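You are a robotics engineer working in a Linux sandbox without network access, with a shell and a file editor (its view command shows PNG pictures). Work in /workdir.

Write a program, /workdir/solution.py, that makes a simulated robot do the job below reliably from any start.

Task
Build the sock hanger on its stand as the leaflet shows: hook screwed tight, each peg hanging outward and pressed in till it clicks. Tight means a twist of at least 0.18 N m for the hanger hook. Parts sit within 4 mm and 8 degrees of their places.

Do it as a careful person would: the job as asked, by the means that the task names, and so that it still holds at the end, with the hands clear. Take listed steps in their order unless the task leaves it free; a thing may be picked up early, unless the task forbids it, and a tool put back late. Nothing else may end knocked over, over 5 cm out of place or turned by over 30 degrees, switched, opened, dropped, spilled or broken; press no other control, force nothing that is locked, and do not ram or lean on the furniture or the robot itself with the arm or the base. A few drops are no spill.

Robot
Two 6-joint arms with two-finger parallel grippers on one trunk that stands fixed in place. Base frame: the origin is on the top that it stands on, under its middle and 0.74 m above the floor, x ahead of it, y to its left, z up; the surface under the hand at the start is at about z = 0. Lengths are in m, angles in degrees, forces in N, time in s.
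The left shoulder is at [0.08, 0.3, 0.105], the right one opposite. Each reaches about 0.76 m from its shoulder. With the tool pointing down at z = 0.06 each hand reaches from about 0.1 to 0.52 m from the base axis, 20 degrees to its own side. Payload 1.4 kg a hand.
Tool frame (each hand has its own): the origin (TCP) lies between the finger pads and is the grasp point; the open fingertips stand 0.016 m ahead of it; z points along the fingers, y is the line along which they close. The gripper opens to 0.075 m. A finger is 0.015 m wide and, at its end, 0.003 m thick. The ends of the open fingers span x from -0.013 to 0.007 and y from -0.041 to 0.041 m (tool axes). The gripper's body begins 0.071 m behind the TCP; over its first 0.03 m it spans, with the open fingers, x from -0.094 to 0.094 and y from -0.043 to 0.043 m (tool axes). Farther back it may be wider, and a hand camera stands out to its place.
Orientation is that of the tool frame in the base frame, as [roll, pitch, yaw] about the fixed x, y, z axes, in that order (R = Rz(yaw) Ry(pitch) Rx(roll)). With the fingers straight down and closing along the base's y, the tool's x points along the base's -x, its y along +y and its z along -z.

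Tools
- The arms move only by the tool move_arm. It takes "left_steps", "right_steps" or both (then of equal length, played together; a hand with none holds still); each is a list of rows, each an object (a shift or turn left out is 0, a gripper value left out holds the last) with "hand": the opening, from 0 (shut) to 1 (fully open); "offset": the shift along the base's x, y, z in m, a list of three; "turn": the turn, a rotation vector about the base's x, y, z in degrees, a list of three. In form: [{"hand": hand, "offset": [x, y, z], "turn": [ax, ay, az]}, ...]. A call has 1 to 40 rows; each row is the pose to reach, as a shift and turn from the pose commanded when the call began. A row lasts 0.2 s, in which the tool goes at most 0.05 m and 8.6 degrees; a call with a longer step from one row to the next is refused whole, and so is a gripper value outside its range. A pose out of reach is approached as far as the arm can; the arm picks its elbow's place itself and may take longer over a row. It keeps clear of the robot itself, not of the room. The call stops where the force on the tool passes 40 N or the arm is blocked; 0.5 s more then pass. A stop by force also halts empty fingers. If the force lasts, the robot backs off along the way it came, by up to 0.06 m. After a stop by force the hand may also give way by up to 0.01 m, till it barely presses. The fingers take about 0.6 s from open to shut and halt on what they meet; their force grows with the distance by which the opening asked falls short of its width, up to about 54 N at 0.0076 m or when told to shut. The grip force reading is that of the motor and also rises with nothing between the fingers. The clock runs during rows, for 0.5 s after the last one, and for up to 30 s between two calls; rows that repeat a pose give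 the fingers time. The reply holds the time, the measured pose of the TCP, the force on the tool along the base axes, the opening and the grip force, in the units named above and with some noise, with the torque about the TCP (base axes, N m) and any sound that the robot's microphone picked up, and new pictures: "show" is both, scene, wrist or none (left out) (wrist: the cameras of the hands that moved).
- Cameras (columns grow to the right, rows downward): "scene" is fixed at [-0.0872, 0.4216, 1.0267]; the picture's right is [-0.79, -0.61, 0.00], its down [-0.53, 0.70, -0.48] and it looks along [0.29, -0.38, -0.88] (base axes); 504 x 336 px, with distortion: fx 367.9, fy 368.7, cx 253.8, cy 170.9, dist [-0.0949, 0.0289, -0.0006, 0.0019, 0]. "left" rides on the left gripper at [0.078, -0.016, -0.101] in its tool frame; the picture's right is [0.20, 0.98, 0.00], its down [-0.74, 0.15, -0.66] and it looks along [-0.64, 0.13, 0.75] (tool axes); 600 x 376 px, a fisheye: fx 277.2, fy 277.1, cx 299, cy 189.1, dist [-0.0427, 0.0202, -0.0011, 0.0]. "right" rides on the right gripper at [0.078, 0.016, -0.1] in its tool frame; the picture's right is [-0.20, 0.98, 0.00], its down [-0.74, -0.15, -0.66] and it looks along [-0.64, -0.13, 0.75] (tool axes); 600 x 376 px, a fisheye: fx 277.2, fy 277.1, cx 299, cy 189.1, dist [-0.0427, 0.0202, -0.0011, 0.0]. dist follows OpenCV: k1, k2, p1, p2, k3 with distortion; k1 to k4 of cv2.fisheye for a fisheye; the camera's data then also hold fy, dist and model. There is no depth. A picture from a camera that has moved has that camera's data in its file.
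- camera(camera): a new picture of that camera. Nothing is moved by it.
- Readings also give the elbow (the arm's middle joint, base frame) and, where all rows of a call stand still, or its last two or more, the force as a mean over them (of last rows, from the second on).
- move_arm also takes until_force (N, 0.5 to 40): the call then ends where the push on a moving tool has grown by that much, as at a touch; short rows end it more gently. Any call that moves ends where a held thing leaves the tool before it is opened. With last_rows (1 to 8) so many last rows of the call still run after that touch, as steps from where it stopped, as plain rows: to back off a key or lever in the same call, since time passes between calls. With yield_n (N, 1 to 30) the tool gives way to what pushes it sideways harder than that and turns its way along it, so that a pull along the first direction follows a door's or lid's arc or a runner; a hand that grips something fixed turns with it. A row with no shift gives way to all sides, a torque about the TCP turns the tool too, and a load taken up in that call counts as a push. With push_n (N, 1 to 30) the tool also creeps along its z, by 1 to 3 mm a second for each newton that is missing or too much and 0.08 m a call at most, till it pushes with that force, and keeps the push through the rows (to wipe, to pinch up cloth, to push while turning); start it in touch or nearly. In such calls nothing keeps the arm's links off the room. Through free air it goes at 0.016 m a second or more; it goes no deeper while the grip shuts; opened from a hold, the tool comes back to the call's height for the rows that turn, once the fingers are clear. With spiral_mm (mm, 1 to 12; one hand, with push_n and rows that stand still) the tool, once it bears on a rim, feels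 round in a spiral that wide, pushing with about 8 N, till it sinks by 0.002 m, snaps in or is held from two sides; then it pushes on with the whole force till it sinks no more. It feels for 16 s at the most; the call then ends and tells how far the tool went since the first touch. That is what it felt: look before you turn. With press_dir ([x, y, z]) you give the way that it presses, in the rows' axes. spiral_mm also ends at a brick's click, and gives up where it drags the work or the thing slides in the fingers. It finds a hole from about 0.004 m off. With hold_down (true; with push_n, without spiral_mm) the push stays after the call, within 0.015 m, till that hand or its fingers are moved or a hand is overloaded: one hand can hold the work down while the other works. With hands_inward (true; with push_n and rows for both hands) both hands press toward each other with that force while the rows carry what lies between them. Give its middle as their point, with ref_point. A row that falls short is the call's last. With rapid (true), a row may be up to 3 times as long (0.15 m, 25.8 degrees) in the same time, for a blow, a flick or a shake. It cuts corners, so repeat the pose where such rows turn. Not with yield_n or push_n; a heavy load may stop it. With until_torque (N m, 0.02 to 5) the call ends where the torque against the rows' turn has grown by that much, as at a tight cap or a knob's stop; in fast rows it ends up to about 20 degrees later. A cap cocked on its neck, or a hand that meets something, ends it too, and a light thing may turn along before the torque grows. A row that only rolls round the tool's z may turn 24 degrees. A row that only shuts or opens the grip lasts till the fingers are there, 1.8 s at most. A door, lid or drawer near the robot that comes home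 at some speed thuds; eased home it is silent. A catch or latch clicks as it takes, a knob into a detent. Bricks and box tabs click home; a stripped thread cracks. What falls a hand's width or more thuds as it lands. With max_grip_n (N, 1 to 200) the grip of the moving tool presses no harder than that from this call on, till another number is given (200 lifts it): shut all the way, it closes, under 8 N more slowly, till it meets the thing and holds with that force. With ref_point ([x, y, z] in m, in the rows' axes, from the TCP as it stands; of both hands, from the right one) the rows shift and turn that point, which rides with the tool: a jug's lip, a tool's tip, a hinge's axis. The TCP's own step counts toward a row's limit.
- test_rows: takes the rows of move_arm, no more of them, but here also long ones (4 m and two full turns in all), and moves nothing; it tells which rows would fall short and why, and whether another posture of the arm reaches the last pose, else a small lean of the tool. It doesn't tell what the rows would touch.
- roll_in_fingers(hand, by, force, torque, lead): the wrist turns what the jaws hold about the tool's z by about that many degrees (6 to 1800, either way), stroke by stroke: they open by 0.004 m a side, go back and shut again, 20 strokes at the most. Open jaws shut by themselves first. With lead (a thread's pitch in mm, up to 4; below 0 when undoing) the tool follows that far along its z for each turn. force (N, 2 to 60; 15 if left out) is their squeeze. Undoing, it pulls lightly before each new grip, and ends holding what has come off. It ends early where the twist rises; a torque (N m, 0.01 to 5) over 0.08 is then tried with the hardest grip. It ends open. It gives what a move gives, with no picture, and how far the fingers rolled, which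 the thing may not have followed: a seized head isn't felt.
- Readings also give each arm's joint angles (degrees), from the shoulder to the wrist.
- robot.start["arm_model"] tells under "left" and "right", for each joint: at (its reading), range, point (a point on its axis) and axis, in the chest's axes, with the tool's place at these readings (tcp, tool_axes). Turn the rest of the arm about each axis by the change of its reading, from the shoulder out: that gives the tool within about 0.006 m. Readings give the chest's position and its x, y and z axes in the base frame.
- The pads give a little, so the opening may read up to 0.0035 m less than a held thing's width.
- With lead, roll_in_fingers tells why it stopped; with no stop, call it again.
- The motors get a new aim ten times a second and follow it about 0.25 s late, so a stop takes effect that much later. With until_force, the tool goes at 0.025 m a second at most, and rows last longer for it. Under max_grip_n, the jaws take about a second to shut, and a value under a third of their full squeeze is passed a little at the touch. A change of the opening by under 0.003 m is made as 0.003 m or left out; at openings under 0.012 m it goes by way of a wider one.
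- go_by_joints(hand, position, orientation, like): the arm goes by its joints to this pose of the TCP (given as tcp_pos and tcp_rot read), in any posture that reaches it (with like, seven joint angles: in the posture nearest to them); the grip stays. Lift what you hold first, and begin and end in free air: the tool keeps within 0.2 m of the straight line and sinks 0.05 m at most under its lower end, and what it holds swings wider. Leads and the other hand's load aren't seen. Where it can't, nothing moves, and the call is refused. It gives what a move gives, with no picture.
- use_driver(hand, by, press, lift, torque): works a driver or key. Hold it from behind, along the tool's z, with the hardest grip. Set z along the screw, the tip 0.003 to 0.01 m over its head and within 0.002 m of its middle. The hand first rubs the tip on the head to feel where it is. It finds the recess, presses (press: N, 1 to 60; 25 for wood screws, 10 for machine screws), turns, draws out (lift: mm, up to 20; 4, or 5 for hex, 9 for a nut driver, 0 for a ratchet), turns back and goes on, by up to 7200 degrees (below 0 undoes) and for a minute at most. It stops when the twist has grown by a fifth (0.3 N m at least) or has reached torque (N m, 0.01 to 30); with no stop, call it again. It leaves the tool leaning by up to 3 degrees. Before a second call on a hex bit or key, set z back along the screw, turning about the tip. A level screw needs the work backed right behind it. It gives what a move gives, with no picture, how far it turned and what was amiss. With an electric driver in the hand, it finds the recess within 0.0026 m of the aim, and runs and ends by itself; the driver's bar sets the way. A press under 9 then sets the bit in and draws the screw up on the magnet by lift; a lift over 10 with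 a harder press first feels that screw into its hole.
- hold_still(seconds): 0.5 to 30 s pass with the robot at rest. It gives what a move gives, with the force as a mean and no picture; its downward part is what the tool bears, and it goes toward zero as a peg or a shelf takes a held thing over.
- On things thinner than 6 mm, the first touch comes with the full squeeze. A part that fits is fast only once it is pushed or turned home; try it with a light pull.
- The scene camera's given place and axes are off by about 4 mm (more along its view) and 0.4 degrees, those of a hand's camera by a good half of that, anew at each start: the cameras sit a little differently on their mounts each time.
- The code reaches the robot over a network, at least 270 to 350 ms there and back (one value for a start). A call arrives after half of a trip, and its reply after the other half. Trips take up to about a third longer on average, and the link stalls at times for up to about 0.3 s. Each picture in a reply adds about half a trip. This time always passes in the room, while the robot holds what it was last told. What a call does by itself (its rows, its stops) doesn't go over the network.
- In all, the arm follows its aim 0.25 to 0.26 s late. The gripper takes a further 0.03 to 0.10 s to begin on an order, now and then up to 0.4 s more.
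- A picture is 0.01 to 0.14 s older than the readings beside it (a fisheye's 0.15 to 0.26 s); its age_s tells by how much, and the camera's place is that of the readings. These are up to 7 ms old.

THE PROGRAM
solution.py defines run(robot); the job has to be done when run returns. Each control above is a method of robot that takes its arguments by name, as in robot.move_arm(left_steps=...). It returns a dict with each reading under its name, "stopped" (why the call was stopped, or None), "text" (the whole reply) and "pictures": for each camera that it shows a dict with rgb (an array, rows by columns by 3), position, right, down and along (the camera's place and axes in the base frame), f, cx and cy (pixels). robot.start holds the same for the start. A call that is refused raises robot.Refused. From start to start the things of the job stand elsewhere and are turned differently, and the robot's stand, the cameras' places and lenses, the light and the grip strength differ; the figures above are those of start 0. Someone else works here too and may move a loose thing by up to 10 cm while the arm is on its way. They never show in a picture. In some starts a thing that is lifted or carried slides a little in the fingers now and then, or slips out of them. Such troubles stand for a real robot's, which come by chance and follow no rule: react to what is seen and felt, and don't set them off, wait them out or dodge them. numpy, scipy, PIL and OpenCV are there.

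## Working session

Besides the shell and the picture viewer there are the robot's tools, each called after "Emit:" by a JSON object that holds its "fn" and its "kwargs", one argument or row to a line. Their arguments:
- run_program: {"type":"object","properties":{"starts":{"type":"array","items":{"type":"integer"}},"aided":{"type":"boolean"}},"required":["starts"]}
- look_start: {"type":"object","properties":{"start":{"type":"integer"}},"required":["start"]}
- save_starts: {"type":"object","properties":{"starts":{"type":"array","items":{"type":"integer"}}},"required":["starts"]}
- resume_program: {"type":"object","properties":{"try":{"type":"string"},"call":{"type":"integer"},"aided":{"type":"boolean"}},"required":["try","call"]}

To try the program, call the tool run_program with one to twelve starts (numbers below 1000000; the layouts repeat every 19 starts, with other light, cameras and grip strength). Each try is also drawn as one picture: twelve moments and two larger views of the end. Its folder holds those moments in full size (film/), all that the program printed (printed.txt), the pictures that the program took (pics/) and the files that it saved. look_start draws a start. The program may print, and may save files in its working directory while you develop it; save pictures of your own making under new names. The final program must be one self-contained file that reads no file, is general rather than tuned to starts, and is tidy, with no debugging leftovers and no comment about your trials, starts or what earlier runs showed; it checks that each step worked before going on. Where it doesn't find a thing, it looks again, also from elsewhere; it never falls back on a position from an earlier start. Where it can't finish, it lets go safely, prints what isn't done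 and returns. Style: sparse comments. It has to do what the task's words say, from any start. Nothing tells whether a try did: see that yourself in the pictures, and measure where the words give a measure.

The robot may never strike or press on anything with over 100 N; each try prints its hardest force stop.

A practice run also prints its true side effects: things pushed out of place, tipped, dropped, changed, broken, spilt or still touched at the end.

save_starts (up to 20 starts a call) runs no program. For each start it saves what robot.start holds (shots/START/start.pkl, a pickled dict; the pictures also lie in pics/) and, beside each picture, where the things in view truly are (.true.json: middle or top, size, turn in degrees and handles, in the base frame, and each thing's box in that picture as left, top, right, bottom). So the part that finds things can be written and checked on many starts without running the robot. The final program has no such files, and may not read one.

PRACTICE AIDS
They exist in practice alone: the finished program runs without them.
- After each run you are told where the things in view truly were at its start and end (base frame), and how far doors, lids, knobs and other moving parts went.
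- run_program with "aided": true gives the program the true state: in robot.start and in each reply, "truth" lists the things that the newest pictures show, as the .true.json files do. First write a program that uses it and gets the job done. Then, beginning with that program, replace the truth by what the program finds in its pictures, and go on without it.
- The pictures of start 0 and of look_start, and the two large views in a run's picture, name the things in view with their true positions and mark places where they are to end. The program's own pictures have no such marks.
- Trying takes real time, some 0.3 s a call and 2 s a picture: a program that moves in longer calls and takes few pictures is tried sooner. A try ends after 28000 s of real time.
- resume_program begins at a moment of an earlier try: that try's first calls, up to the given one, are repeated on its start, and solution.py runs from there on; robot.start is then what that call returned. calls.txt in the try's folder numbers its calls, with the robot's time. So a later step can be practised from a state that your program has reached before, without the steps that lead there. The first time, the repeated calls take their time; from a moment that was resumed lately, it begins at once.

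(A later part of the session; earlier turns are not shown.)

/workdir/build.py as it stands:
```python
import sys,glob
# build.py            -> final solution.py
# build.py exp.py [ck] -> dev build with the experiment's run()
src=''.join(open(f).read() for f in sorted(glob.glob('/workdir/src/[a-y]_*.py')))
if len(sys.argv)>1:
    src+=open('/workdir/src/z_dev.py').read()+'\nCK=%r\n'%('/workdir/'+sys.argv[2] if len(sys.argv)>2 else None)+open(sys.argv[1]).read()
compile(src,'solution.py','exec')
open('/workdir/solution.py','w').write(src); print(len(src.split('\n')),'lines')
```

```bash
cd /workdir && cat src/m_job.py
```

```text
# ---------------------------------------------------------------- putting parts in their places

PIN = 0.0125


class Builder(Skills):
    def __init__(self, robot):
        super().__init__(robot)
        self.twist = 0.0

    @property
    def filled(self):
        return {(t.kind, t.slot): t for t in self.world.things if t.built}

    def place(self, kind, slot):
        """Where a part belongs, going by the parts under it as they were last seen."""
        if kind is HUBS:
            return self.world.stand.T @ shift(0, 0, 0.070)
        hub = self.filled[HUBS, 0].T
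        hub = flat(*hub[:3, 3], yaw_of(hub))
        if kind is ARMS:
            return hub @ flat(0, 0, 0.020, slot * 45 * DEG) @ shift(0.030, 0, 0)
        if kind is PEGS:
            arm = self.filled[ARMS, slot].T
            return flat(*apply(arm, (0.0905, 0, 0.0145)), yaw_of(arm))
        return hub @ shift(0, 0, 0.032 if kind is COVERS else 0.050)

    def make_room(self):
        """Slides the leaflet back, by three centimetres at most, if the far peg would hang against it."""
        leaflet, first = self.world.leaflet, self.world.leaflet.T
        for _ in range(3):
            gap = 0.0525 * LEAFLET_SLOPE - apply(inv(leaflet.T) @ self.world.stand.T, (0.1485, 0, 0))[0]
            way, ways = min(0.024 - gap, 0.032 - between(first, leaflet.T)[0]), []
            if gap > 0.017 or way < 0.005:
                return
            ahead = leaflet.T[:3, 0]
            for hand in self.hands:
                around = obstacles(self.world, hand, parked=True)
                for z, heading, tilt in itertools.product((0.11, 0.14), range(-45, 46, 15), (35, 45, 55, 65, 75)):
                    R = aim(heading * DEG, tilt * DEG)
                    T = leaflet.T @ pose(np.array([z * LEAFLET_SLOPE - 0.010, 0, z]) - R @ TIP, R)
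                    cost = strain(hand, pose(-0.012 * ahead) @ T, 0.0, around, 0.0)
                    if cost is not None and hand.room(pose(way * ahead) @ T) > 3 * DEG:
                        ways.append((cost + lean_cost(tilt, 55) + abs(heading) / 40 + 10 * z, hand, T))
            if not ways:
                return
            _, hand, T = min(ways, key=lambda w: w[0])
            self.use(hand)
            self.look(hand, self.travel(hand, pose(-0.025 * ahead) @ T, 0.0, picture=True))
            hand.go(pose(way * ahead) @ T, 0.005, True)
            leaflet.T = pose(np.clip(hand.miss(T, TIP) @ ahead, 0, way) * ahead) @ leaflet.T
            leaflet.cov = doubt(3, 3, 0.1, 0.1, 0.1, 2)
            self.look(hand, hand.go(pose(-0.025 * ahead) @ T, picture=True), leaflet, leaflet.cov)

    def variants(self, kind):
        """The ways in which a part may be offered to its place, with their costs."""
        if kind is PEGS:
            return [(np.eye(4), 0.0), (pose((-0.0004, 0, 0), rot((0, -5 * DEG, 0))), 2.0)]
        count, phase = {HUBS: (4, self.twist), COVERS: (12, 0), HOOKS: (24, 0)}.get(kind, (1, 0))
        return [(flat(0, 0, 0, phase + k * 2 * math.pi / count), 0.0) for k in range(count)]

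    def goals(self, kind, slot):
        return [(self.place(kind, slot) @ V, extra) for V, extra in self.variants(kind)]

    def empty(self, kind):
        return [slot for slot in range(kind.count) if (kind, slot) not in self.filled]

    def bearing(self, hand):
        x, y = (self.world.stand.T[:3, 3] - hand.chain.base)[:2]
        return math.atan2(y, x)

    def proud(self, hand, place):
        tip = hand.thing.kind.tip
        return (apply(hand.T @ hand.thing.felt(), tip) - apply(place, tip))[2]

    def sight(self, hand):
        """The line from the camera to the held part's tip, and the way down, in the tool's axes."""
        ray = apply(hand.thing.T, hand.thing.kind.tip) - hand.mount[:3, 3]
        return ray / norm(ray), -hand.T[2, :3]

    def feel(self, hand, height):
        """A picture tells least about how far off a peg is; the height at which its pin meets the arm tells more."""
        ray, down = self.sight(hand)
        early = height - PIN
        if not 0.0006 < abs(early) < 0.004:
            return False
        along = early * (ray @ down) / ((ray @ down) ** 2 + 0.04)
        hand.thing.offset += along * ray + (early - along * (ray @ down)) * down
        return True

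    def lower(self, hand, tool, height):
        """Goes down by stages, circling where the part catches. Tells whether it got home."""
        kind, tip = hand.thing.kind, apply(hand.thing.T, hand.thing.kind.tip)
        height(hand.go(tool(kind.entry + 0.005), picture=True))
        hand.settle(tool(kind.entry + 0.004), (0.7, 0.7, 3), tip)
        level, reach = kind.entry, 0.0055
        for _ in range(8):
            dz, drift = max(level - reach, kind.proud - 0.002), np.zeros(3)
            now = height(hand.go(tool(dz), 0.003, True, picture=True))
            if kind is PEGS and now > level - 0.002 and self.feel(hand, now):
                return False
            for radius, turns in ((0.0025, 3), (0.0045, 6)):
                if now > max(level - 0.002, kind.proud + 0.0015):
                    now = height(hand.wiggle(pose(-drift) @ tool(dz), radius, tip, 1.5 * DEG, turns, picture=True))
                    drift = np.clip(0.7 * hand.miss(tool(dz), tip), -0.002, 0.002) * (1, 1, 0)
            if now < kind.proud + 0.0015 or now > level - 0.002:
                break
            level, reach = now, 0.009
        return now < kind.proud + kind.slack

    def seat(self, hand, place):
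        """Lowers the held part into its place, or lifts it out again; place() tells where that now is."""
        thing, aside = hand.thing, np.zeros(3)
        kind = thing.kind

        def tool(dz):
            return raised(place() @ inv(thing.felt()) @ pose(aside), dz)

        def height(reply):
            self.look(hand, reply)
            return self.proud(hand, place())

        away = between(hand.T, tool(kind.entry))
        if norm(away[:3]) > 0.015 or norm(away[3:]) > 8 * DEG:
            height(self.travel(hand, self.above(hand, tool(kind.entry), 0.012), picture=True))
        ray, down = self.sight(hand)
        thing.offset, ahead = kind.beyond * ray, ray - (ray @ down) * down
        for step in (0, 0, 0, -2, 2, -4, 4) if kind is PEGS else (0,):
            aside = step * MM * ahead / norm(ahead)
            if self.lower(hand, tool, height):
                return True
            hand.go(raised(hand.T, max(0.0, kind.entry + 0.005 - self.proud(hand, place()))), 0.005, True)
        hand.go(self.above(hand, tool(kind.entry), 0.009), 0.005)
        return False

    def fit(self, hand, slot):
        """Brings the held part home, in the given slot or else in another, and tells in which.
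        The hub's square foot can't be seen, so it is tried both ways round."""
        thing = hand.thing
        kind = thing.kind
        dislike = {k: 7.0 * (k != slot) for k in self.empty(kind)}
        for _ in range(3 if kind.count > 1 else 6):
            grasp, offers = thing.hold(), [(k, V, extra) for k in dislike for V, extra in self.variants(kind)]
            goals = [(self.place(kind, k) @ V, extra + dislike[k]) for k, V, extra in offers]
            if kind is HOOKS:
                goals = [(T, abs(wrap(heading_of(T @ grasp.T) - self.bearing(hand) - 45 * DEG)) / (15 * DEG)) for T, _ in goals]
            choice = Planner(self.world, kind, 0.2).placing(hand, grasp, goals, thing)[1]
            if choice is None:
                break
            slot, variant, _ = offers[choice]
            try:
                if self.seat(hand, lambda: self.place(kind, slot) @ variant):
                    return slot
                self.twist = 45 * DEG - self.twist
            except Trouble:
                if not hand.thing:
                    raise
                self.rise(hand, 0.02)
            dislike[slot] += 5.0 if kind is PEGS else 3.0
        raise Trouble(f"the {kind.name} does not go in")

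    def start_thread(self, hand):
        """Gives the hook its first part turn, as far round as the hand gets."""
        T, centre, angle = raised(hand.T, -0.0015), self.place(HOOKS, 0)[:3, 3], 0.0
        while angle > -100 * DEG and hand.room(raised(swung(T, centre, angle - 10 * DEG), 0.012)) > 3 * DEG:
            angle -= 10 * DEG
        hand.sweep(T, centre, angle)

    def release(self, hand, others=(), spread=SEATED):
        """Lets go, rises and looks how the part has come to rest."""
        grasp = hand.thing.grasp
        hand.relax()
        thing = hand.let_go()
        if grasp.rough and abs(hand.T[2, 1]) > 0.7:  # the lower finger first has to slip out from under it
            hand.grip(grasp.width + 0.004)
            hand.go(raised(hand.T @ shift(0, 0, -0.02), -0.004), 0.004, True)
        hand.grip(grasp.open)
        reply = self.rise(hand, 0.03, 0.01, True)
        thing.askew, thing.others = True, list(others)
        self.locate(hand, thing, reply, spread)
        return thing

    def set_down(self, hand, spot):
        thing = hand.thing
        kind = thing.kind
        self.look(hand, self.travel(hand, self.above(hand, spot @ inv(thing.T), 0.018), picture=True))
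        T = spot @ inv(thing.T)
        hand.go(raised(T, 0.007))
        hand.settle(raised(T, 0.006), (3, 3, 2), tries=2)
        hand.go(raised(T, -0.004), 0.003, True)
        rests = sorted(kind.rests, key=lambda rest: -rest[2, :3] @ spot[2, :3])
        steady = rests[0][2, :3] @ spot[2, :3] > 0.99
        self.release(hand, [kind.rested(spot, rest) for rest in rests[:0 if steady else 2]], doubt(3, 3, 1.5, 1.5, 1.5, 2))
        thing.T, thing.askew, thing.upset = kind.rested(thing.T), False, thing.upset or not steady

    def put_aside(self, hand):
        thing, planner = hand.thing, Planner(self.world, hand.thing.kind, 0.5)
        self.rise(hand, 0.02)
        grasp, thing.upset = thing.hold(), True
        for rest in filter(grasp.suits, thing.kind.rests):
            for spot in itertools.islice(planner.spots(thing, [rest]), 2000):
                if planner.cost(hand, grasp, spot, 0.03) < 2.5:
                    return self.set_down(hand, spot)
        raise Trouble(f"no room to set the {thing.kind.name} down")

    def is_home(self, thing, slot):
        kind = thing.kind
        D = inv(self.place(kind, slot)) @ thing.T
        turned = kind in (ARMS, PEGS) and abs(yaw_of(D)) > 8 * DEG
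        down = abs(D[2, 3]) < kind.proud + kind.slack + 0.0015
        return down and norm(D[:2, 3]) < 0.004 and tilt_of(D) < 8 * DEG and not turned

    def adopt(self, kind):
        """Counts as built the parts that are seen to sit in their places. Tells whether there were any."""
        found = [(slot, t) for slot in self.empty(kind) for t in self.world.of(kind, False) if self.is_home(t, slot)]
        for slot, thing in found:
            thing.slot, thing.cov, thing.tried = slot, SEATED if thing.cov is None else thing.cov, []
        return bool(found)

    def step(self, kind):
        """Moves one part of a kind to its place, or to where it can be taken better."""
        if self.adopt(kind):
            return
        slots = [self.goals(kind, slot) for slot in range(kind.count)]
        thing, hand, grasp, slot, spot = Planner(self.world, kind).next_move(slots, self.empty(kind), self.busy)
        thing.tried.append((hand, grasp))
        self.use(hand)
        self.pick(hand, thing, grasp)
        if spot is not None:
            return self.set_down(hand, spot)
        snaps = hand.snaps
        slot = self.fit(hand, slot)
        thing.fast = kind is PEGS and hand.snaps > snaps
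        if kind is HOOKS:
            self.start_thread(hand)
        self.release(hand, [raised(self.place(kind, slot), 0.7 * kind.proud)] if kind in (ARMS, PEGS) else [])
        if not self.adopt(kind):
            raise Trouble(f"the {kind.name} does not sit right")
```

```bash
cd /workdir && cat src/n_fasten.py src/o_run.py
```

```text
# ---------------------------------------------------------------- screwing the hook on, pressing the pegs in

QUARTER = math.pi / 2
WRENCH = [hook_grasp(quarter, 50) for quarter in range(4)]
PITCH = 0.0015
TIGHT = 0.42  # N m as read: the 0.18 asked for, the joints' friction and a margin
PUSHES = [Grasp((0, 0, 0), heading, tilt, 0, lean_cost(tilt, 15), 0,
                shift(*(rot(UP * heading * DEG) @ (0.006 * math.cos(tilt * DEG) * np.sign(tilt + 1), 0, 0.0072))) @ shift(0.001, 0, 0))
          for heading in range(0, 360, 30) for tilt in range(-10, 71, 10)]
HOLDS = [Grasp(rot(UP * (heading + side) * DEG) @ (-27, 0, 3.8), heading, tilt, 0, lean_cost(tilt, 50) + abs(side) / 100, 0)
         for heading in range(0, 360, 15) for side in (0, 50, -50) for tilt in range(30, 81, 10)]


def upright(T):
    return flat(*T[:3, 3], yaw_of(T))


class Fastener(Builder):
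    def swing(self, hand):
        """How far to either side of its bearing a hand can swing round the hook."""
        hook = self.filled[HOOKS, 0]
        around = obstacles(self.world, hand, [hook], True)
        for half in range(0, 56, 4):
            for side in (1, -1):
                T = flat(*hook.T[:3, 3], self.bearing(hand) + side * half * DEG) @ WRENCH[0].T
                if hand.room(T) < 3 * DEG or around.gap(hand.shapes(T, STROKE)) < 0.008:
                    return (half - 4) * DEG
        return 52 * DEG

    @contextlib.contextmanager
    def wrench_hand(self):
        """The hand that gets farthest round the hook; it lets go and rises whatever happens."""
        hand = max(self.hands, key=lambda h: (self.swing(h), h is self.busy))
        self.use(hand)
        try:
            yield hand
        finally:
            hand.relax()
            hand.grip(STROKE)
            self.rise(hand, 0.02)

    def straddle(self, hand, high, near, check):
        """Puts the open fingers round the hook's ring, heading at most a quarter turn short of high."""
        hook = self.filled[HOOKS, 0]
        heading = high - (high - yaw_of(hook.T)) % QUARTER
        grasp = WRENCH[round((heading - yaw_of(hook.T)) / QUARTER) % 4]
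        T, centre = upright(hook.T) @ grasp.T, hook.T[:3, 3]
        if near:
            turn = wrap(heading - heading_of(hand.T))
            reply = hand.sweep(swung(T, centre, -turn), centre, turn, opening=STROKE, picture=check)
        else:
            reply = self.travel(hand, T, STROKE, check)
        if check:
            self.locate(hand, hook, reply, doubt(1, 1, 1, 1.5, 1.5, 2 if near else 4))
            T = upright(hook.T) @ grasp.T
            hand.settle(T, (1.2, 1.2, 3), tries=2)
        return T, grasp

    def tighten(self, hand, T, grasp, low):
        """Turns on in small steps with the hardest grip. Tells whether the hook took the twist."""
        centre, firm = self.filled[HOOKS, 0].T[:3, 3], 0
        angle = wrap(heading_of(hand.T) - heading_of(T))
        while firm < 2 and angle > wrap(low - heading_of(T)) and hand.opening < grasp.width + 0.004:
            hand.sweep(swung(T, centre, angle), centre, -6 * DEG, opening=0.0)
            angle, firm = angle - 6 * DEG, firm + 1 if hand.torque[2] > TIGHT else 0
        hand.relax()
        hand.grip(STROKE)
        return firm == 2

    def screw(self):
        """Quarter turns, gripping the ring by its faces and by its rim in turn."""
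        hook = self.filled[HOOKS, 0]
        with self.wrench_hand() as hand:
            high = self.bearing(hand) + self.swing(hand)
            low, stiff = high - 100 * DEG, False
            for stroke in range(45):
                T, grasp = self.straddle(hand, high, stroke > 0, stiff or stroke % 3 == 0)
                before = heading_of(hand.T)
                reply = hand.sweep(T, hook.T[:3, 3], wrap(low - heading_of(T)), opening=grasp.width - 0.004, until_torque=0.3)
                stiff = bool(reply["stopped"]) or hand.torque[2] > 0.3
                tight = stiff and self.tighten(hand, T, grasp, low)
                turned = wrap(heading_of(hand.T) - before)
                hook.T = flat(*hook.T[:2, 3], hook.T[2, 3] + PITCH * turned / (2 * math.pi), yaw_of(hook.T) + turned)
                if tight:
                    self.locate(hand, hook, None, doubt(1, 1, 1.5, 1.5, 1.5, 4))
                    if hook.T[2, 3] > self.place(HOOKS, 0)[2, 3] + 0.003:
                        raise Trouble("the hook is stiff before it is down")
                    hook.fast = True
                    return
        raise Trouble("the hook does not get tight")

    def skew(self):
        """How far the hanger has turned in the play that it has in the stand."""
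        heads = [apply(inv(self.world.stand.T) @ arm.T, (0.0905, 0, 0)) for arm in self.world.of(ARMS)]
        return float(np.mean([wrap(math.atan2(y, x), 45 * DEG) for x, y, _ in heads]))

    def straighten(self):
        """Turns the hanger, by its hook, to the middle of that play."""
        if abs(self.skew()) < 1.0 * DEG:
            return
        with self.wrench_hand() as hand:
            T, grasp = self.straddle(hand, self.bearing(hand) + 45 * DEG, False, True)
            centre, angle = self.filled[HOOKS, 0].T[:3, 3], 0.0
            self.look(hand, hand.grip(grasp.width - 0.003, picture=True))
            for _ in range(4):
                if abs(self.skew()) > 0.6 * DEG and abs(hand.torque[2]) < 0.2:
                    angle -= np.clip(self.skew(), -2 * DEG, 2 * DEG)
                    self.look(hand, hand.go(swung(T, centre, angle), touching=True, picture=True))

    def pushes(self, hand, slot):
        """The ways for a hand to press a peg: cost, grasp, and the shapes and balls of the arm as it does."""
        peg, around, ways = self.filled[PEGS, slot], obstacles(self.world), []
        far = max(0.0, norm((peg.T[:3, 3] - hand.chain.base)[:2]) - 0.35)
        for grasp in PUSHES:
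            T = raised(upright(peg.T) @ grasp.T, 0.003)
            cost = strain(hand, T, 0.0, around, 0.015)
            deep = None if cost is None else hand.loaded(hand.posture(T), 26.0)
            if hand.chain.room(deep) > DEG:
                again = sum(1 + (g.name[1] == grasp.name[1]) for h, g in peg.tried if h is hand)
                cost += grasp.cost + 0.3 * abs(hand.chain.solve(T)[5]) + 15 * far + again
                ways.append((cost, grasp, hand.shapes(T, 0.0), np.vstack([hand.balls(raised(T, 0.015)), hand.chain.balls(deep)])))
        return sorted(ways, key=lambda w: w[0])[:24]

    def plan_pressing(self, slots):
        """The hand to press, the pose in which the other holds the hanger down, and a grasp for each slot it is to do."""
        ways = {(hand, slot): self.pushes(hand, slot) for hand in self.hands for slot in slots}
        plans, least = [], dict.fromkeys(slots, math.inf)
        for hand in self.hands:
            holder = self.world.other(hand)
            around, holds = obstacles(self.world), []
            for grasp in HOLDS if any(ways[hand, slot] for slot in slots) else ():
                T = self.place(COVERS, 0) @ grasp.T
                cost = strain(holder, raised(T, 0.003), 0.0, around, 0.02)
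                if cost is not None:
                    holds.append((cost + grasp.cost, T))
            for cost, T in sorted(holds, key=lambda h: h[0])[:30]:
                body, balls, chosen = Obstacles(holder.shapes(T, 0.0)), holder.balls(T), {}
                for slot in slots:
                    gaps, liked = [apart(way[3], balls) for way in ways[hand, slot]], 0.04 + 0.02 * len(self.filled[PEGS, slot].tried)
                    near = [(way[0] + 5 * max(0, 1 - gap / liked), *way[1:]) for way, gap in zip(ways[hand, slot], gaps) if gap > 0.01]
                    for way in sorted(near, key=lambda w: w[0]):
                        if body.gap(way[2], 0.031, 0.03) > 0.03:
                            chosen[slot], least[slot] = way, min(least[slot], way[0])
                            break
                plans.append((cost, hand, T, chosen))
        best = -math.inf, None
        for cost, hand, T, chosen in plans:
            good = {slot: way for slot, way in chosen.items() if way[0] < least[slot] + 1.5}
            worth = sum(4 + least[slot] - way[0] for slot, way in good.items()) - cost
            if good and worth > best[0]:
                best = worth, (hand, T, {slot: way[1] for slot, way in good.items()})
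        if best[1] is None:
            raise Trouble("no way to press the last pegs")
        return best[1]

    def hold_down(self, hand, T):
        local = inv(self.place(COVERS, 0)) @ T
        self.look(hand, self.travel(hand, self.above(hand, T, 0.02), 0.0, picture=True))
        T = self.place(COVERS, 0) @ local
        hand.go(raised(T, 0.005))
        hand.bear(T, 7.0)

    def press(self, hand, slot, grasp):
        """Pushes on a peg's block with the shut fingers till it snaps in, or has twice borne far more than that takes."""
        peg = self.filled[PEGS, slot]

        def tool():
            place = self.place(PEGS, slot)
            return flat(*place[:2, 3], max(peg.T[2, 3], place[2, 3] + 0.002), yaw_of(place)) @ grasp.T

        peg.tried.append((hand, grasp))
        self.locate(hand, peg, self.travel(hand, self.above(hand, tool(), 0.018), 0.0, picture=True), SEATED)
        if not self.is_home(peg, slot):
            raise Lost(peg, "does not sit right")
        hand.go(raised(tool(), 0.005))
        hand.settle(raised(tool(), 0.004), (1, 1, 3), apply(inv(grasp.T), (0, 0, 0.0072)), 2)
        snaps = hand.snaps
        try:
            borne = hand.bear(tool(), 32.0) and hand.force[2] > 26.0
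        finally:
            hand.relax()
            reply = self.rise(hand, 0.02, 0.01, True)
        peg.fast = hand.snaps > snaps or (borne and peg.borne)
        peg.borne = borne
        self.look(hand, reply)

    def press_pegs(self):
        """One hand holds the hanger down, or it would tip; the other presses the pegs that it gets at."""
        hand, hold, grasps = self.plan_pressing([slot for slot in range(PEGS.count) if not self.filled[PEGS, slot].fast])
        holder = self.world.other(hand)
        self.use(holder)
        try:
            self.hold_down(holder, hold)
            for slot in sorted(grasps, key=lambda slot: wrap(yaw_of(self.place(PEGS, slot)) - heading_of(hold))):
                self.press(hand, slot, grasps[slot])
        finally:
            holder.relax()
            self.rise(holder, 0.025, 0.01)
        self.use(holder)
        if not all(self.filled[PEGS, slot].fast for slot in grasps):
            raise Trouble("a peg did not click")


# ---------------------------------------------------------------- the whole job

class Job(Fastener):
    def __init__(self, robot):
        super().__init__(robot)
        self.ready = self.straight = False
        self.hunts = 0

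    def begin(self):
        self.survey()
        if len(self.world.fixtures()) < 3:
            raise Trouble("the stand, the leaflet or the peg rack can't be found")
        for hand in self.hands:
            self.park(hand)
        for hand in self.hands:
            self.use(hand)
            self.get_bearings(hand)
        self.make_room()
        self.ready = True

    def to_do(self):
        """What is left, in the leaflet's order: words, action and arguments."""
        steps = [] if self.ready else [("finding the parts", self.begin)]
        for kind in KINDS:
            if self.empty(kind):
                steps.append((f"placing {len(self.empty(kind))} {kind.name}(s)", self.step, kind))
            loose = kind.count - sum(t.fast for t in self.world.of(kind))
            if kind is HOOKS and loose:
                steps.append(("tightening the hook", self.screw))
            if kind is PEGS and loose:
                steps.append((f"pressing {loose} peg(s) in", self.press_pegs))
        return steps if self.straight else steps + [("straightening the hanger", self.finish)]

    def finish(self):
        self.straighten()
        self.straight = True

    def recover(self):
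        """Frees the hands and looks for what is missing."""
        for hand in self.hands:
            if hand.thing:
                self.put_aside(hand)
        if self.ready and self.world.missing() and self.hunts < 3:
            self.hunt((self.world.lost or [self.world.stand])[-1].middle())
            self.hunts = self.hunts + 1 if self.world.missing() else 0

    def work(self):
        failures = 0
        for _ in range(90):
            if not self.to_do() or failures > 8:
                return
            try:
                self.recover()
                _, action, *args = self.to_do()[0]
                action(*args)
                failures = 0
            except Trouble as trouble:
                failures += 1
                print(f"Setback: {trouble}.")
                if isinstance(trouble, Lost):
                    self.world.lose(trouble.thing)
                    self.hunts = 0

    def leave(self):
        """Sets down whatever is held and takes the hands away."""
        for hand in sorted(self.hands, key=lambda h: h is not self.busy):
            for _ in range(3):
                with contextlib.suppress(Trouble):
                    if hand.thing:
                        self.put_aside(hand)
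                    self.park(hand)
                    break
            if hand.thing:
                with contextlib.suppress(Trouble):
                    hand.go(raised(hand.T, -lowest([(hand.thing.shape, hand.T @ hand.thing.T)])), 0.005, True, until_force=6)
                hand.grip(STROKE)
                with contextlib.suppress(Trouble):
                    self.rise(hand, 0.06)


def run(robot):
    job = Job(robot)
    for hand in job.hands:
        hand.find_fingers(robot.start)
    try:
        job.work()
    finally:
        job.leave()
    left = [step[0] for step in job.to_do()]
    print("Not done: " + ", ".join(left) + "." if left else "The sock hanger is built.")
```

```bash
cd /workdir && cat src/g_hand.py src/h_kinds.py src/z_dev.py exp/e6.py
```

```text
# ---------------------------------------------------------------- a hand: where it truly is, and moving it

STROKE = 0.075
STIFFNESS = np.array([80.0, 80.0, 80.0, 10.0, 10.0, 10.0])  # N m per radian
TIP = np.array([0.0, 0.0, 0.015])
TRIM = np.array([3, 3, 4, 0.8, 0.8, 0.8]) * UNITS
BASE, JOINT, TOOL, SAG, LASH, LOCAL = (slice(6 * k, 6 * k + 6) for k in range(6))
LOCAL_DOUBT = doubt(0.7, 0.7, 0.7, 0.25, 0.25, 0.25)


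class Trouble(Exception):
    """A step went wrong in a way that trying again may mend."""


class Lost(Trouble):
    """A part is not where it was thought to be."""

    def __init__(self, thing, why):
        super().__init__(f"the {thing.kind.name} {why}")
        self.thing = thing


class Hand:
    """The readings are some millimetres and degrees off; a Kalman filter learns that error from the pictures."""

    def __init__(self, robot, name):
        self.robot, self.name = robot, name
        self.chain = Chain(robot.start["arm_model"][name], np.array(robot.start["chest position"]))
        self.error = np.zeros(36)
        self.cov = block_diag(doubt(8, 8, 5, 1.5, 1.5, 1.5), np.eye(6) * (1.5 * DEG) ** 2, doubt(3, 3, 3, 1, 1, 1),
                              np.diag(np.array([0.01, 0.15, 0.2, 0.7, 0.7, 0.7]) * DEG) ** 2,
                              np.eye(6) * (0.2 * DEG) ** 2, LOCAL_DOUBT)
        self.lash, self.trim, self.read, self.thing, self.snaps = np.zeros(6), np.zeros(6), None, None, 0
        self.note(robot.start)
        self.sent, self.asked, self.drift = self.read.copy(), self.opening, 0.5
        self.mount = inv(self.read) @ View(robot.start["pictures"][name]).T
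        self.mount_cov = doubt(2, 2, 3, 0.2, 0.2, 0.2)

    def note(self, reply):
        def get(key):
            return np.array(reply[f"{self.name}_{key}"], float)

        read = pose(get("tcp_pos"), Rotation.from_euler("xyz", get("tcp_rot"), degrees=True).as_matrix())
        q = get("joint angles")[self.chain.use] * DEG
        if self.read is not None:
            self.lash = np.clip(self.lash + (q - self.q) / (0.3 * DEG), -1, 1)
            step = between(self.read, read)
            keep = math.exp(-norm(step[:3]) / 0.15 - norm(step[3:]) / 0.7)
            self.error[LOCAL] *= keep
            self.cov[LOCAL] *= keep
            self.cov[:, LOCAL] *= keep
            self.cov[LOCAL, LOCAL] += (1 - keep ** 2) * LOCAL_DOUBT
        self.read, self.q, self.opening = read, q, float(get("grip_width"))
        self.force, self.torque = get("force"), get("torque")
        self.snaps += any("heard" in line and ("snap" in line or "click" in line) for line in reply["text"].splitlines())

    def corrected(self, read, q, lash=0.0):
        T, points, axes = self.chain.frames(q)
        weights = np.array([[0, 0.65, 0.65, 0, 0, 0], [0, 0, 0.5, 0.5, 0, 0], [0, 0, 0, 0, 0.7, 0.7]]) * 9.8
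        load = np.zeros(6)
        for w, last in zip(weights, (1, 2, 5)):
            arm = w @ points - w.sum() * points[:last + 1]
            load[:last + 1] += axes[:last + 1, 1] * arm[:, 0] - axes[:last + 1, 0] * arm[:, 1]
        e = self.error
        bent = self.chain.tool(q + e[JOINT] + e[SAG] * load + e[LASH] * lash)
        base = nudge(pose(self.chain.base), e[BASE]) @ pose(-self.chain.base)
        return nudge(base @ bent @ inv(T) @ read, e[TOOL] + e[LOCAL]), points, axes, load

    @property
    def T(self):
        return self.corrected(self.read, self.q, self.lash)[0]

    def reach(self, T, rounds=4):
        """The reading and the joint angles at which the tool truly is at T; None, None if too far."""
        read = T
        for _ in range(rounds):
            q = self.chain.solve(read)
            if q is None:
                return None, None
            read = T @ inv(self.corrected(read, q, self.lash if rounds > 2 else 0.0)[0]) @ read
        return read, self.chain.solve(read)

    def room(self, T):
        rough = self.chain.room(self.chain.solve(T))
        return rough if not -12 * DEG < rough < 24 * DEG else self.chain.room(self.reach(T, 1)[1])

    def eye(self):
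        """The camera as a body to fit, with the doubt that the filter has about it."""
        T, points, axes, load = self.corrected(self.read, self.q, self.lash)
        back = block_diag(T[:3, :3].T, T[:3, :3].T)
        J = back @ np.vstack([np.cross(axes, T[:3, 3] - points).T, axes.T])
        base = np.block([[np.eye(3), np.cross(np.eye(3), T[:3, 3] - self.chain.base).T], [np.zeros((3, 3)), np.eye(3)]])
        self.slope = np.hstack([back @ base, J, np.eye(6), J * load, J * self.lash, np.eye(6)])
        cov = self.slope @ self.cov @ self.slope.T + doubt(0.1, 0.1, 0.1, 0.04, 0.04, 0.04)
        return Body([], T @ self.mount, cov, pivot=inv(self.mount))

    def learn(self, eye):
        gain = self.cov @ self.slope.T @ inv(eye.cov)
        self.error = self.error + gain @ eye.off()
        self.cov = self.cov - gain @ (eye.cov - eye.left) @ gain.T

    def fingers(self, opening):
        return [(shapes[side], shift(0, side * opening / 2, 0)) for shapes in (FINGERS, FINGER_BASES) for side in (1, -1)]

    def shapes(self, T, opening):
        own = self.fingers(opening) + [(WRIST, np.eye(4)), (CAMERA_ROD, np.eye(4)), (CAMERA, self.mount)]
        return [(s, T @ L) for s, L in own]

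    def posture(self, T=None):
        q = None if T is None else self.reach(T, 1)[1]
        return self.q if q is None else q

    def links(self, T=None):
        arm = [(LINK, F) for F in self.chain.links(self.posture(T))[1:3]]
        return self.shapes(self.T if T is None else T, self.opening) + arm

    def balls(self, T=None):
        return self.chain.balls(self.posture(T))

    def width(self):
        return max(self.opening, self.thing.grasp.width) if self.thing else self.opening

    def view(self, reply):
        view = View(reply["pictures"][self.name])
        own = self.fingers(self.width()) + [(WRIST, np.eye(4))]
        view.free[view.cover([(s, inv(self.mount) @ L) for s, L in own], 3)] = 0
        return view

    def find_fingers(self, reply):
        """Learns the camera's place on the gripper from the empty fingers in a picture."""
        view = View(reply["pictures"][self.name])
        view.free[280:] = 0
        eye = Body([], self.mount, self.mount_cov)
        fingers = [Body(self.fingers(self.opening)[:2], np.eye(4), weight=0.3)]
        search(view, eye, fingers, eye, count=150, blur=4)
        if refine(view, eye, fingers, reaches=(3, 2)) > 0.4:
            self.error[TOOL] += between(eye.T @ inv(self.mount), np.eye(4))
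            self.mount, self.mount_cov = eye.T, eye.left + doubt(0.2, 0.2, 0.3, 0.01, 0.01, 0.01)

    def rows(self, poses, opening=None):
        rows = []
        for T in poses:
            row = {"offset": (T[:3, 3] - self.sent[:3, 3]).tolist(),
                   "turn": (rotvec(T[:3, :3] @ self.sent[:3, :3].T) / DEG).tolist()}
            rows.append(row if opening is None else dict(row, hand=min(1.0, max(0.0, opening / STROKE))))
        return rows

    def send(self, poses, opening=None, picture=False, **options):
        """Commands poses (as readings). Returns the reply; after a stop the command is taken to be the reading."""
        poses = list(poses) + [poses[-1]] * (2 if picture else 0)
        for k in range(0, len(poses), 40):
            part, last = poses[k:k + 40], k + 40 >= len(poses)
            shown = {"show": "wrist"} if picture and last else {}
            try:
                reply = self.robot.move_arm(**{f"{self.name}_steps": self.rows(part, opening)}, **shown, **options)
            except self.robot.Refused as refusal:
                raise Trouble(f"a move was refused: {refusal}") from None
            self.note(reply)
            self.asked = self.asked if opening is None else opening
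            self.sent = part[-1]
            if "out of reach" in reply["text"] and not reply["stopped"]:
                reply = dict(reply, stopped="it can't go that way")
            if reply["stopped"]:
                self.sent, self.trim, self.drift = self.read.copy(), np.zeros(6), 1.0
                break
        if self.thing and self.asked == 0 and self.opening < 0.4 * self.thing.grasp.width:
            raise Lost(self.let_go(), "slipped out of the fingers")
        return reply

    def take(self, thing, grasp, T):
        thing.T, thing.taken, thing.hand, thing.grasp, thing.slot, self.thing = T, T, self, grasp, None, thing
        thing.offset = np.zeros(3)

    def let_go(self):
        thing = self.thing
        thing.T, thing.hand, self.thing = self.T @ thing.T, None, None
        return thing

    def steps(self, goal, step=0.03, turn=7 * DEG, start=None):
        start = self.sent if start is None else start
        d = between(start, goal)
        n = int(max(norm(d[:3]) / step, norm(d[3:]) / turn)) + 1
        return [blend(start, goal, (k + 1) / n) for k in range(n)]

    def command(self, T):
        """What to command for a true pose, allowing for how the arm has lately fallen short."""
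        read, q = self.reach(T)
        if self.chain.room(q) < min(0.0, self.chain.room(self.q)) - 0.5 * DEG:
            raise Trouble("a place is out of reach")
        return pose(read[:3, 3] + self.trim[:3], rot(self.trim[3:]) @ read[:3, :3])

    def go(self, T, step=0.02, touching=False, **options):
        """Straight to a true pose."""
        self.trim *= math.exp(-norm(self.miss(T)) / 0.05)
        reply = self.send(self.steps(self.command(T), step), **options)
        if not touching and not reply["stopped"]:
            short = np.r_[-self.miss(T), rotvec(T[:3, :3] @ self.T[:3, :3].T)]
            self.trim = np.clip(self.trim + 0.7 * short, -TRIM, TRIM)
        return reply

    def wiggle(self, T, radius, point, twist=0.0, turns=3, **options):
        """Circles round a pose, first wider and then closer again, turning to and fro about a point of the tool."""
        poses, centre, start = [], pose(apply(T, point)), self.command(T) @ inv(T)
        for s in np.arange(1, 6 * turns + 1) / (6 * turns):
            size, a = math.sin(math.pi * s ** 1.5) ** 0.7 if s < 1 else 0.0, 2 * math.pi * turns * s
            move = flat(size * radius * math.cos(a), size * radius * math.sin(a), 0, size * twist * math.sin(1.5 * a))
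            poses.append(start @ centre @ move @ inv(centre) @ T)
        return self.send(self.steps(poses[0]) + poses[1:], **options)

    def sweep(self, T, centre, angle, **options):
        """From a pose round an upright axis."""
        n = int(abs(angle) / (8.3 * DEG)) + 1
        poses = [self.sent]
        for k in range(1, n + 1):
            poses += self.steps(self.command(swung(T, centre, angle * k / n)), turn=8.5 * DEG, start=poses[-1])
        return self.send(poses, **options)

    def loaded(self, q, force):
        """The joint angles to aim at for the soft joints to push straight down with the fingertips."""
        T, points, axes = self.chain.frames(q)
        return q - force * np.cross(axes, apply(T, TIP) - points)[:, 2] / STIFFNESS

    def bear(self, T, force):
        """From a touch at T, pushes down harder step by step till something snaps in or gives way.
        Tells whether it came to the full force."""
        snaps, lead = self.snaps, np.zeros(3)
        for load in np.linspace(0, force, round(force / 4) + 1):
            read = self.command(pose(lead) @ T)
            q = self.chain.solve(read)
            if q is None or self.chain.room(self.loaded(q, load)) < 0:
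                return False
            goal = self.chain.tool(self.loaded(q, load)) @ inv(self.chain.tool(q)) @ read
            stopped = self.send(self.steps(goal, 0.006, 2 * DEG))["stopped"]
            miss = self.miss(T, TIP)
            if stopped or self.snaps > snaps or norm(miss / (5.5, 5.5, 13)) > MM:
                return False
            lead = np.r_[lead[:2] - 0.6 * miss[:2], miss[2]]
        return True

    def relax(self):
        self.send(self.steps(self.read, 0.02, 4 * DEG))

    def miss(self, T, point=(0, 0, 0)):
        return apply(self.T, point) - apply(T, point)

    def settle(self, T, within, point=(0, 0, 0), tries=5):
        """Goes on correcting till a point that rides with the tool is within so many millimetres."""
        for _ in range(tries):
            if norm(self.miss(T, point) / within) < MM and norm(between(self.T, T)[3:]) < 0.9 * DEG:
                return
            self.go(T)
        if norm(self.miss(T, point)) > 0.007 or norm(between(self.T, T)[3:]) > 5 * DEG:
            raise Trouble(f"the {self.name} hand does not get to its place")

    def grip(self, opening, **options):
        return self.send([self.sent] * 2, opening, **options)


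# ---------------------------------------------------------------- kinds of part, and ways to hold them

class Grasp:
    """The tool's pose in a part's frame, from where the fingertips end (mm) and how the tool points (degrees).
    A rough grasp, from the given rest, only serves to carry the part to where it can be taken better."""

    def __init__(self, tip, heading, tilt, width, cost=0.0, spare=7, frame=np.eye(4), rest=None):
        R = aim(heading * DEG, tilt * DEG)
        low = (6 if tilt >= 0 else -6) * R[2, 0]
        self.T = frame @ pose((np.array(tip) - R @ (1, 0, 15.5) - low * UP) * MM, R)
        self.width, self.open, self.cost = width * MM, (width + 2 * spare) * MM, cost
        self.name, self.rest, self.rough = (tuple(tip), heading, tilt), rest, rest is not None

    def suits(self, rest):
        """Whether the hand stays over the table with the part resting so."""
        T = rest @ self.T
        return T[2, 2] < -0.3 and abs(T[2, 1]) < 0.45


class Kind:
    """hover: how far over its grasp a hand stops to look; lift: how far the part first goes straight up;
    entry: how far over its place it may first catch; tip: the point of it that has to find the way in;
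    proud: how far over its place it rests until it is screwed or pressed home; slack: how much higher it may stick;
    held: its doubt in the fingers; beyond: how much farther from the camera it is than it looks;
    sides: on which it may come to lie when it falls, each with a direction, a width and points to pinch it by."""

    def __init__(self, name, shape, count, hover, lift, entry, tip, grasps, period=2 * math.pi, proud=0.0, slack=0.0015,
                 held=doubt(1.5, 0.5, 1.5, 0.6, 3, 0.8), beyond=0.0, sides=()):
        self.name, self.shape, self.count, self.period, self.held = name, shape, count, period, held
        self.proud, self.slack = proud, slack
        self.hover, self.lift, self.entry, self.tip, self.beyond = hover, lift, entry, np.array(tip), beyond
        self.rests = [pose((0, 0, -shape.box[0][2]))] + [shape.resting(side[0]) for side in sides]
        for rest, (_, across, width, points) in zip(self.rests[1:], sides):
            a, b, _ = rest[:3, :3] @ across
            for k, (x, y, z) in enumerate(apply(rest, np.reshape(points, (-1, 3)) * MM)):
                frame = inv(rest) @ flat(x, y, max(0.0035, z - 0.007), math.atan2(-a, b))
                grasps = grasps + [Grasp((0, 0, 0), heading, tilt, width, 3 + k + lean_cost(tilt, 10), 7, frame, rest)
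                                   for heading in (0, 180) for tilt in range(-30, 61, 15)]
        self.grasps = sorted(grasps, key=lambda g: g.cost)

    def nearest_rest(self, T):
        return max(self.rests, key=lambda rest: rest[2, :3] @ T[2, :3])

    def rested(self, T, rest=None):
        """The nearest pose in which the part rests on the table."""
        rest = self.nearest_rest(T) if rest is None else rest
        turned = flat(0, 0, 0, yaw_of(T @ inv(rest))) @ rest
        return shift(*(apply(T, self.shape.middle) - apply(turned, self.shape.middle))[:2], 0) @ turned


def lean_cost(tilt, best):
    return abs(tilt - best) / 20 + max(0, -tilt) / 20


def hook_grasp(quarter, tilt, deep=8):
    """By the ring's faces for an even quarter, by its rim for an odd one."""
    x, y = rot(UP * quarter * math.pi / 2)[:2, 0] * deep
    z, width = ((68, 8), (55, 54.5))[quarter % 2]
    return Grasp((x, y, z), 90 * quarter, tilt, width, lean_cost(tilt, 40) + (8 - deep) / 3, 10.2)


ARMS = Kind("arm", ARM, 8, 0.04, 0.022, 0.0112, (0.003, 0, 0), [
    Grasp((x, 0, 2), heading, tilt, 11.7, lean_cost(tilt, 20) + abs(x - 38) / 15 + heading / 400)
    for x in (38, 26, 52, 12, 64) for heading in (0, 180) for tilt in range(-20, 46, 10) if x < 60 or heading or tilt >= 0] + [
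    Grasp((0, 0, abs(roll) / 25 - 2.8), heading, tilt, 12.5, 2 + abs(roll) / 6 + lean_cost(tilt, 10) + abs(x - 45) / 30, 6,
          pose((x * MM, 0, 0.0058), rot(((side + roll) * DEG, 0, 0))), pose(R=rot((-side * DEG, 0, 0))))
    for side in range(0, 360, 90) for x in (45, 68, 20) for heading in (0, 180) for tilt in range(-25, 51, 15)
    for roll in range(-32, 33, 8)], sides=[(down, UP, 0, []) for down in ((0, 1, 0), (0, -1, 0), UP)])
HUBS = Kind("hub", HUB, 1, 0.05, 0.025, 0.0138, (0, 0, 0), [
    Grasp((0, 0, 33.5), heading, tilt, 14.1, lean_cost(tilt, 25), 10)
    for heading in range(0, 360, 15) for tilt in range(5, 46, 10)], 45 * DEG)
COVERS = Kind("cover", COVER, 1, 0.04, 0.025, 0.030, (0, 0, 0), [
    Grasp((0, 0, 5.5), heading, tilt, 27.4, lean_cost(tilt, 25), 10)
    for heading in range(0, 360, 15) for tilt in range(5, 46, 10)], 0.0)
HOOKS = Kind("hook", HOOK, 1, 0.045, 0.02, 0.012, (0, 0, 0), [
    hook_grasp(quarter, tilt) for quarter in range(4) for tilt in range(20, 56, 5)] + [
    hook_grasp(quarter, tilt, 3) for quarter in (1, 3) for tilt in (45, 55, 65)], proud=0.0082,
    sides=[((0, side, 0), (1, 0, 0), 25.5, [(0, 0, 8)]) for side in (1, -1)])
PEGS = Kind("peg", PEG, 8, 0.035, 0.026, 0.013, (0, 0, -0.011), [
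    Grasp((x, 0, 1.5), heading, tilt, 11.7, (x - 2) / 8 + lean_cost(tilt, 25), 6)
    for x in (3, 17) for heading in (0, 180) for tilt in range(-25, 76, 10)] + [
    Grasp((0, 0, 0), heading, tilt, 19.7, 1 + lean / 7 + lean_cost(tilt, 25), 6, pose((0.021, 0, z), rot((0, -lean * DEG, 0))))
    for lean, z in ((0, 0.0085), (7, 0.0095)) for heading in (90, 270) for tilt in range(-25, 76, 10)],
    proud=0.0035, slack=0.0038, held=doubt(0.6, 0.25, 0.6, 0.3, 1.0, 0.3), beyond=0.0008,
    sides=[(down, (0, 1, 0), 11.7, [(21, 0, -20), (21, 0, -44)]) for down in ((-1, 0, -0.6), (1, 0, 0))]
    + [((0, side, 0), (1, 0, 0), 13, [(21, 0, -30), (21, 0, -46)]) for side in (1, -1)])
PEGS.rests.reverse()  # the steadiest first
KINDS = (HUBS, ARMS, COVERS, HOOKS, PEGS)


# ================================================================ DEV ONLY
import pickle, time, os, traceback
np.set_printoptions(suppress=True, linewidth=200, precision=2)
CALLS = [0]
T0 = time.time()
def mm(v): return np.round(np.asarray(v) * 1000, 1)
def six(d): return np.round(np.asarray(d) / UNITS, 1)
def log(*a): print('[%d]' % CALLS[0], *a, flush=True)
class Proxy:
    def __init__(self, robot): self.r = robot; self.start = robot.start; self.Refused = robot.Refused; self.last = robot.start; self.truth = None
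    def __getattr__(self, name):
        f = getattr(self.r, name)
        def call(**kw):
            CALLS[0] += 1
            r = f(**kw); self.last = r
            extra = [l for l in r['text'].split('\n') if not l.startswith(('time', 'left_', 'right_', 'chest', 'left joints', 'right joints', 'head pan'))]
            if (extra or r['stopped']) and name != 'camera': log('   ', name, 'stopped:', r['stopped'], extra)
            if r.get('truth'): self.truth = r['truth']
            return r
        return call
def thing_name(t): return t.kind.name if t.kind else {STAND: 'stand', RACK: 'rack', LEAFLET: 'leaf'}[t.shape]
_look = Skills.look
def dev_look(self, hand, *a, **kw):
    t0 = time.time(); bodies = _look(self, hand, *a, **kw); view, eye = self.seen
    log('look', hand.name, 'eye', six(eye.off()), ' '.join('%s%s:%.2f/%d%s' % ('*' if b.held else '', thing_name(t), b.score, b.seen, str(six(b.off())).replace('  ', ' ') if (b.held or (t.kind and not t.built and t.racked is None)) else '') for t, b in bodies.items() if b.seen), '%.1fs' % (time.time() - t0))
    im = cv2.resize(view.rgb[:, :, ::-1], None, fx=2, fy=2, interpolation=cv2.INTER_CUBIC)
    m = cv2.resize(view.free, None, fx=2, fy=2, interpolation=cv2.INTER_NEAREST) == 0
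    im[m] = im[m] * 0.8 + 25
    bl = [Body(t.shape, t.T) for t in self.world.standing() if t not in bodies]
    for b, parts in zip(bodies.values(), edge_points(view, eye, list(bodies.values()), bl)):
        for p in parts:
            for u, v in p[2]: cv2.circle(im, (int((u * 2 + .5) * 16), int((v * 2 + .5) * 16)), 10, (255, 0, 255) if b.held else (0, 0, 255), -1, cv2.LINE_AA, 4)
    os.makedirs('ov', exist_ok=True); cv2.imwrite('ov/%04d_%s.jpg' % (CALLS[0], hand.name), im[::-1, ::-1], [1, 85])
    pickle.dump((hand.name, hand.mount, hand.width(), hand.q, hand.lash, hand.read, eye.T, eye.prior, [(thing_name(t), b.T, b.held, b.score, b.seen, t.built) for t, b in bodies.items()]), open('ov/%04d.pkl' % CALLS[0], 'wb'))
    return bodies
Skills.look = dev_look
def singletons():
    out = {}
    for k, v in globals().items():
        if isinstance(v, (Shape, Kind)) or (isinstance(v, type) and v.__module__ == Shape.__module__): out[k] = v
    return out
def save(job, name):
    S = {id(v): k for k, v in singletons().items()}; S[id(job.robot)] = 'ROBOT'; memo = {}
    def enc(o):
        if id(o) in S: return ('@', S[id(o)])
        if type(o).__module__ == Shape.__module__:
            if id(o) not in memo:
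                memo[id(o)] = None; memo[id(o)] = (type(o).__name__, {k: enc(v) for k, v in o.__dict__.items() if k != 'seen'})
            return ('#', id(o))
        if isinstance(o, (list, tuple)): return ('L' if isinstance(o, list) else 'T', [enc(v) for v in o])
        if isinstance(o, dict): return ('D', [(enc(k), enc(v)) for k, v in o.items()])
        return ('=', o)
    root = enc(job)
    pickle.dump((root, memo, CALLS[0]), open('ck_%04d.pkl' % CALLS[0], 'wb')); log('CHECKPOINT', name, 'real %.0fs' % (time.time() - T0), 'sim', job.robot.last.get('time'))
def load(path, robot):
    root, memo, n = pickle.load(open(path, 'rb')); S = singletons(); S['ROBOT'] = robot
    objs = {k: object.__new__(S[c]) for k, (c, _) in memo.items()}
    def dec(o):
        t, v = o
        return S[v] if t == '@' else objs[v] if t == '#' else [dec(x) for x in v] if t == 'L' else tuple(dec(x) for x in v) if t == 'T' else {dec(a): dec(b) for a, b in v} if t == 'D' else v
    for k, (c, d) in memo.items(): objs[k].__dict__.update({a: dec(b) for a, b in d.items()})
    CALLS[0] = n
    return dec(root)
def state(hand, T=None, point=(0, 0, 0), tag=''):
    log(tag, hand.name, 'pos', mm(apply(hand.T, point)), 'miss', mm(hand.miss(T, point)) if T is not None else '', 'rot', six(between(T, hand.T))[3:] if T is not None else '', 'F', hand.force, 'M', hand.torque, 'open', mm(hand.opening), 'room %.0f' % (hand.chain.room(hand.q) / DEG))
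def wrap_method(cls, name, after=None, before=None):
    f = getattr(cls, name)
    def g(self, *a, **k):
        if before: before(self, *a, **k)
        r = f(self, *a, **k)
        if after: after(self, r, *a, **k)
        return r
    setattr(cls, name, g)
def gname(g): return '%s/%d/%d' % (np.round(g.name[0]).astype(int).tolist(), g.name[1], g.name[2])
def brief(T): return '%s yaw %.1f tilt %.1f' % (mm(T[:3, 3]), yaw_of(T) / DEG, tilt_of(T) / DEG)
wrap_method(Planner, 'next_move', lambda s, r, *a: log('PLAN', s.kind.name, mm(r[0].middle()), r[1].name, gname(r[2]), 'slot', r[3], '' if r[4] is None else 'RELAY ' + brief(r[4])))
wrap_method(Builder, 'proud', lambda s, r, hand, place: log('   part off', six(between(place, hand.T @ hand.thing.T)), 'tip %.1f' % (r * 1000), 'F', hand.force, 'M', hand.torque, 'lag', six(between(hand.sent, hand.read))[:3]))
wrap_method(Builder, 'release', lambda s, r, *a: log('   released', r.kind.name, brief(r.T)))
wrap_method(Hand, 'wiggle', before=lambda s, *a, **k: log('   wiggle'))
def joints(hand, tag):
    q = hand.chain.solve(hand.sent); q0 = hand.chain.solve(hand.read)
    log(tag, 'true', mm(hand.T[:3, 3]), 'lag', mm(hand.read[:3, 3] - hand.sent[:3, 3]), np.round(rotvec(hand.read[:3, :3] @ hand.sent[:3, :3].T) / DEG, 1), 'dq', None if q is None or q0 is None else np.round((q0 - q) / DEG, 2), 'F', hand.force, 'M', hand.torque)
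# the final program with logging
def after_home(s,r,t,slot):
    d=between(s.place(t.kind,slot),t.T)
    if norm(d[:3])<0.02: log('   HOME?',t.kind.name,slot,six(d),r)
wrap_method(Builder,'is_home',after_home)
wrap_method(Hand,'take',lambda s,r,t,g,T: log('   took',t.kind.name,six(between(g.T,inv(T))),'open',mm(s.opening)))
_fh=Skills.follow_held
def fh(s,view,eye,hand,others):
    b=hand.thing.taken; r=_fh(s,view,eye,hand,others)
    if hand.thing.taken is not b: log('   SLID',six(between(inv(b),inv(hand.thing.taken))),'%.2f'%r.score)
    return r
Skills.follow_held=fh
BEAR=[None]
_send=Hand.send
def send(s,*a,**k):
    r=_send(s,*a,**k)
    if BEAR[0] is not None: log('   bear',s.name,'miss',mm(s.miss(BEAR[0],TIP)),'rot',six(between(BEAR[0],s.T))[3:],'F',s.force)
    return r
Hand.send=send
_bear=Hand.bear
def bear(s,T,f):
    BEAR[0]=T
    try: return _bear(s,T,f)
    finally: BEAR[0]=None
Hand.bear=bear
wrap_method(Builder,'make_room',lambda s,r: log('ROOM after',brief(s.world.leaflet.T)),lambda s: log('ROOM before',brief(s.world.leaflet.T)))
wrap_method(Builder,'set_down',before=lambda s,h,spot: log('SET DOWN',h.thing.kind.name,brief(spot)))
wrap_method(Hand,'sweep',lambda s,r,T,c,a,**k: a<0 and log('   sweep %.0f'%(a/DEG),'Mz',s.torque[2],'open',mm(s.opening),'F',s.force))
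wrap_method(Fastener,'straddle',lambda s,r,*a: log('STROKE',gname(r[1]),'z',mm(s.filled[HOOKS,0].T[2,3]-s.place(HOOKS,0)[2,3])))
wrap_method(Fastener,'tighten',lambda s,r,*a: log('TIGHTEN',r))
wrap_method(Fastener,'skew',lambda s,r: log('SKEW %.2f'%(r/DEG),'Mz',s.busy.torque[2]))
wrap_method(Fastener,'plan_pressing',lambda s,r,*a: log('PRESS',r[0].name,{k:gname(g) for k,g in r[2].items()},'hold',mm(r[1][:3,3]-s.world.stand.T[:3,3]),round(heading_of(r[1])/DEG),round(180-tilt_of(r[1])/DEG)))
wrap_method(Fastener,'press',lambda s,r,h,slot,g: log('PRESSED',slot,s.filled[PEGS,slot].fast))
wrap_method(World,'add',before=lambda s,t: log('   ADD',t.kind.name,brief(t.T),'sure %.2f'%t.sure,'askew' if t.askew else ''))
wrap_method(World,'lose',before=lambda s,t: log('LOSE',t.kind.name,brief(t.T)))
STAGE=[None]
def stage(job):
    t=job.to_do(); name=t[0][0].translate({ord(c):None for c in '0123456789'}) if t else 'end'
    if name!=STAGE[0]:
        STAGE[0]=name; save(job,name)
        if job.ready and job.empty(HUBS):
            for t in job.world.fixtures()+job.world.things: log('  ',thing_name(t),mm(t.middle()),round(yaw_of(t.T)/DEG),round(t.sure,2))
wrap_method(Job,'recover',before=stage)
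def ended(job,r):
    save(job,'end'); log('stand',brief(job.world.stand.T))
    for (k,s),t in job.filled.items(): log('  ',k.name,s,brief(t.T))
wrap_method(Job,'leave',ended)
_run=run
def run(robot): _run(Proxy(robot))
```

```bash
cd /workdir && cp -r src old/src11 && python3 build.py exp/e6.py && python3 undef.py; wc solution.py
```

```text
2618 lines
undefined set()
unknown attrs set()
unused {'state', 'CK', 'truth'}
  2617  16560 129653 solution.py
```

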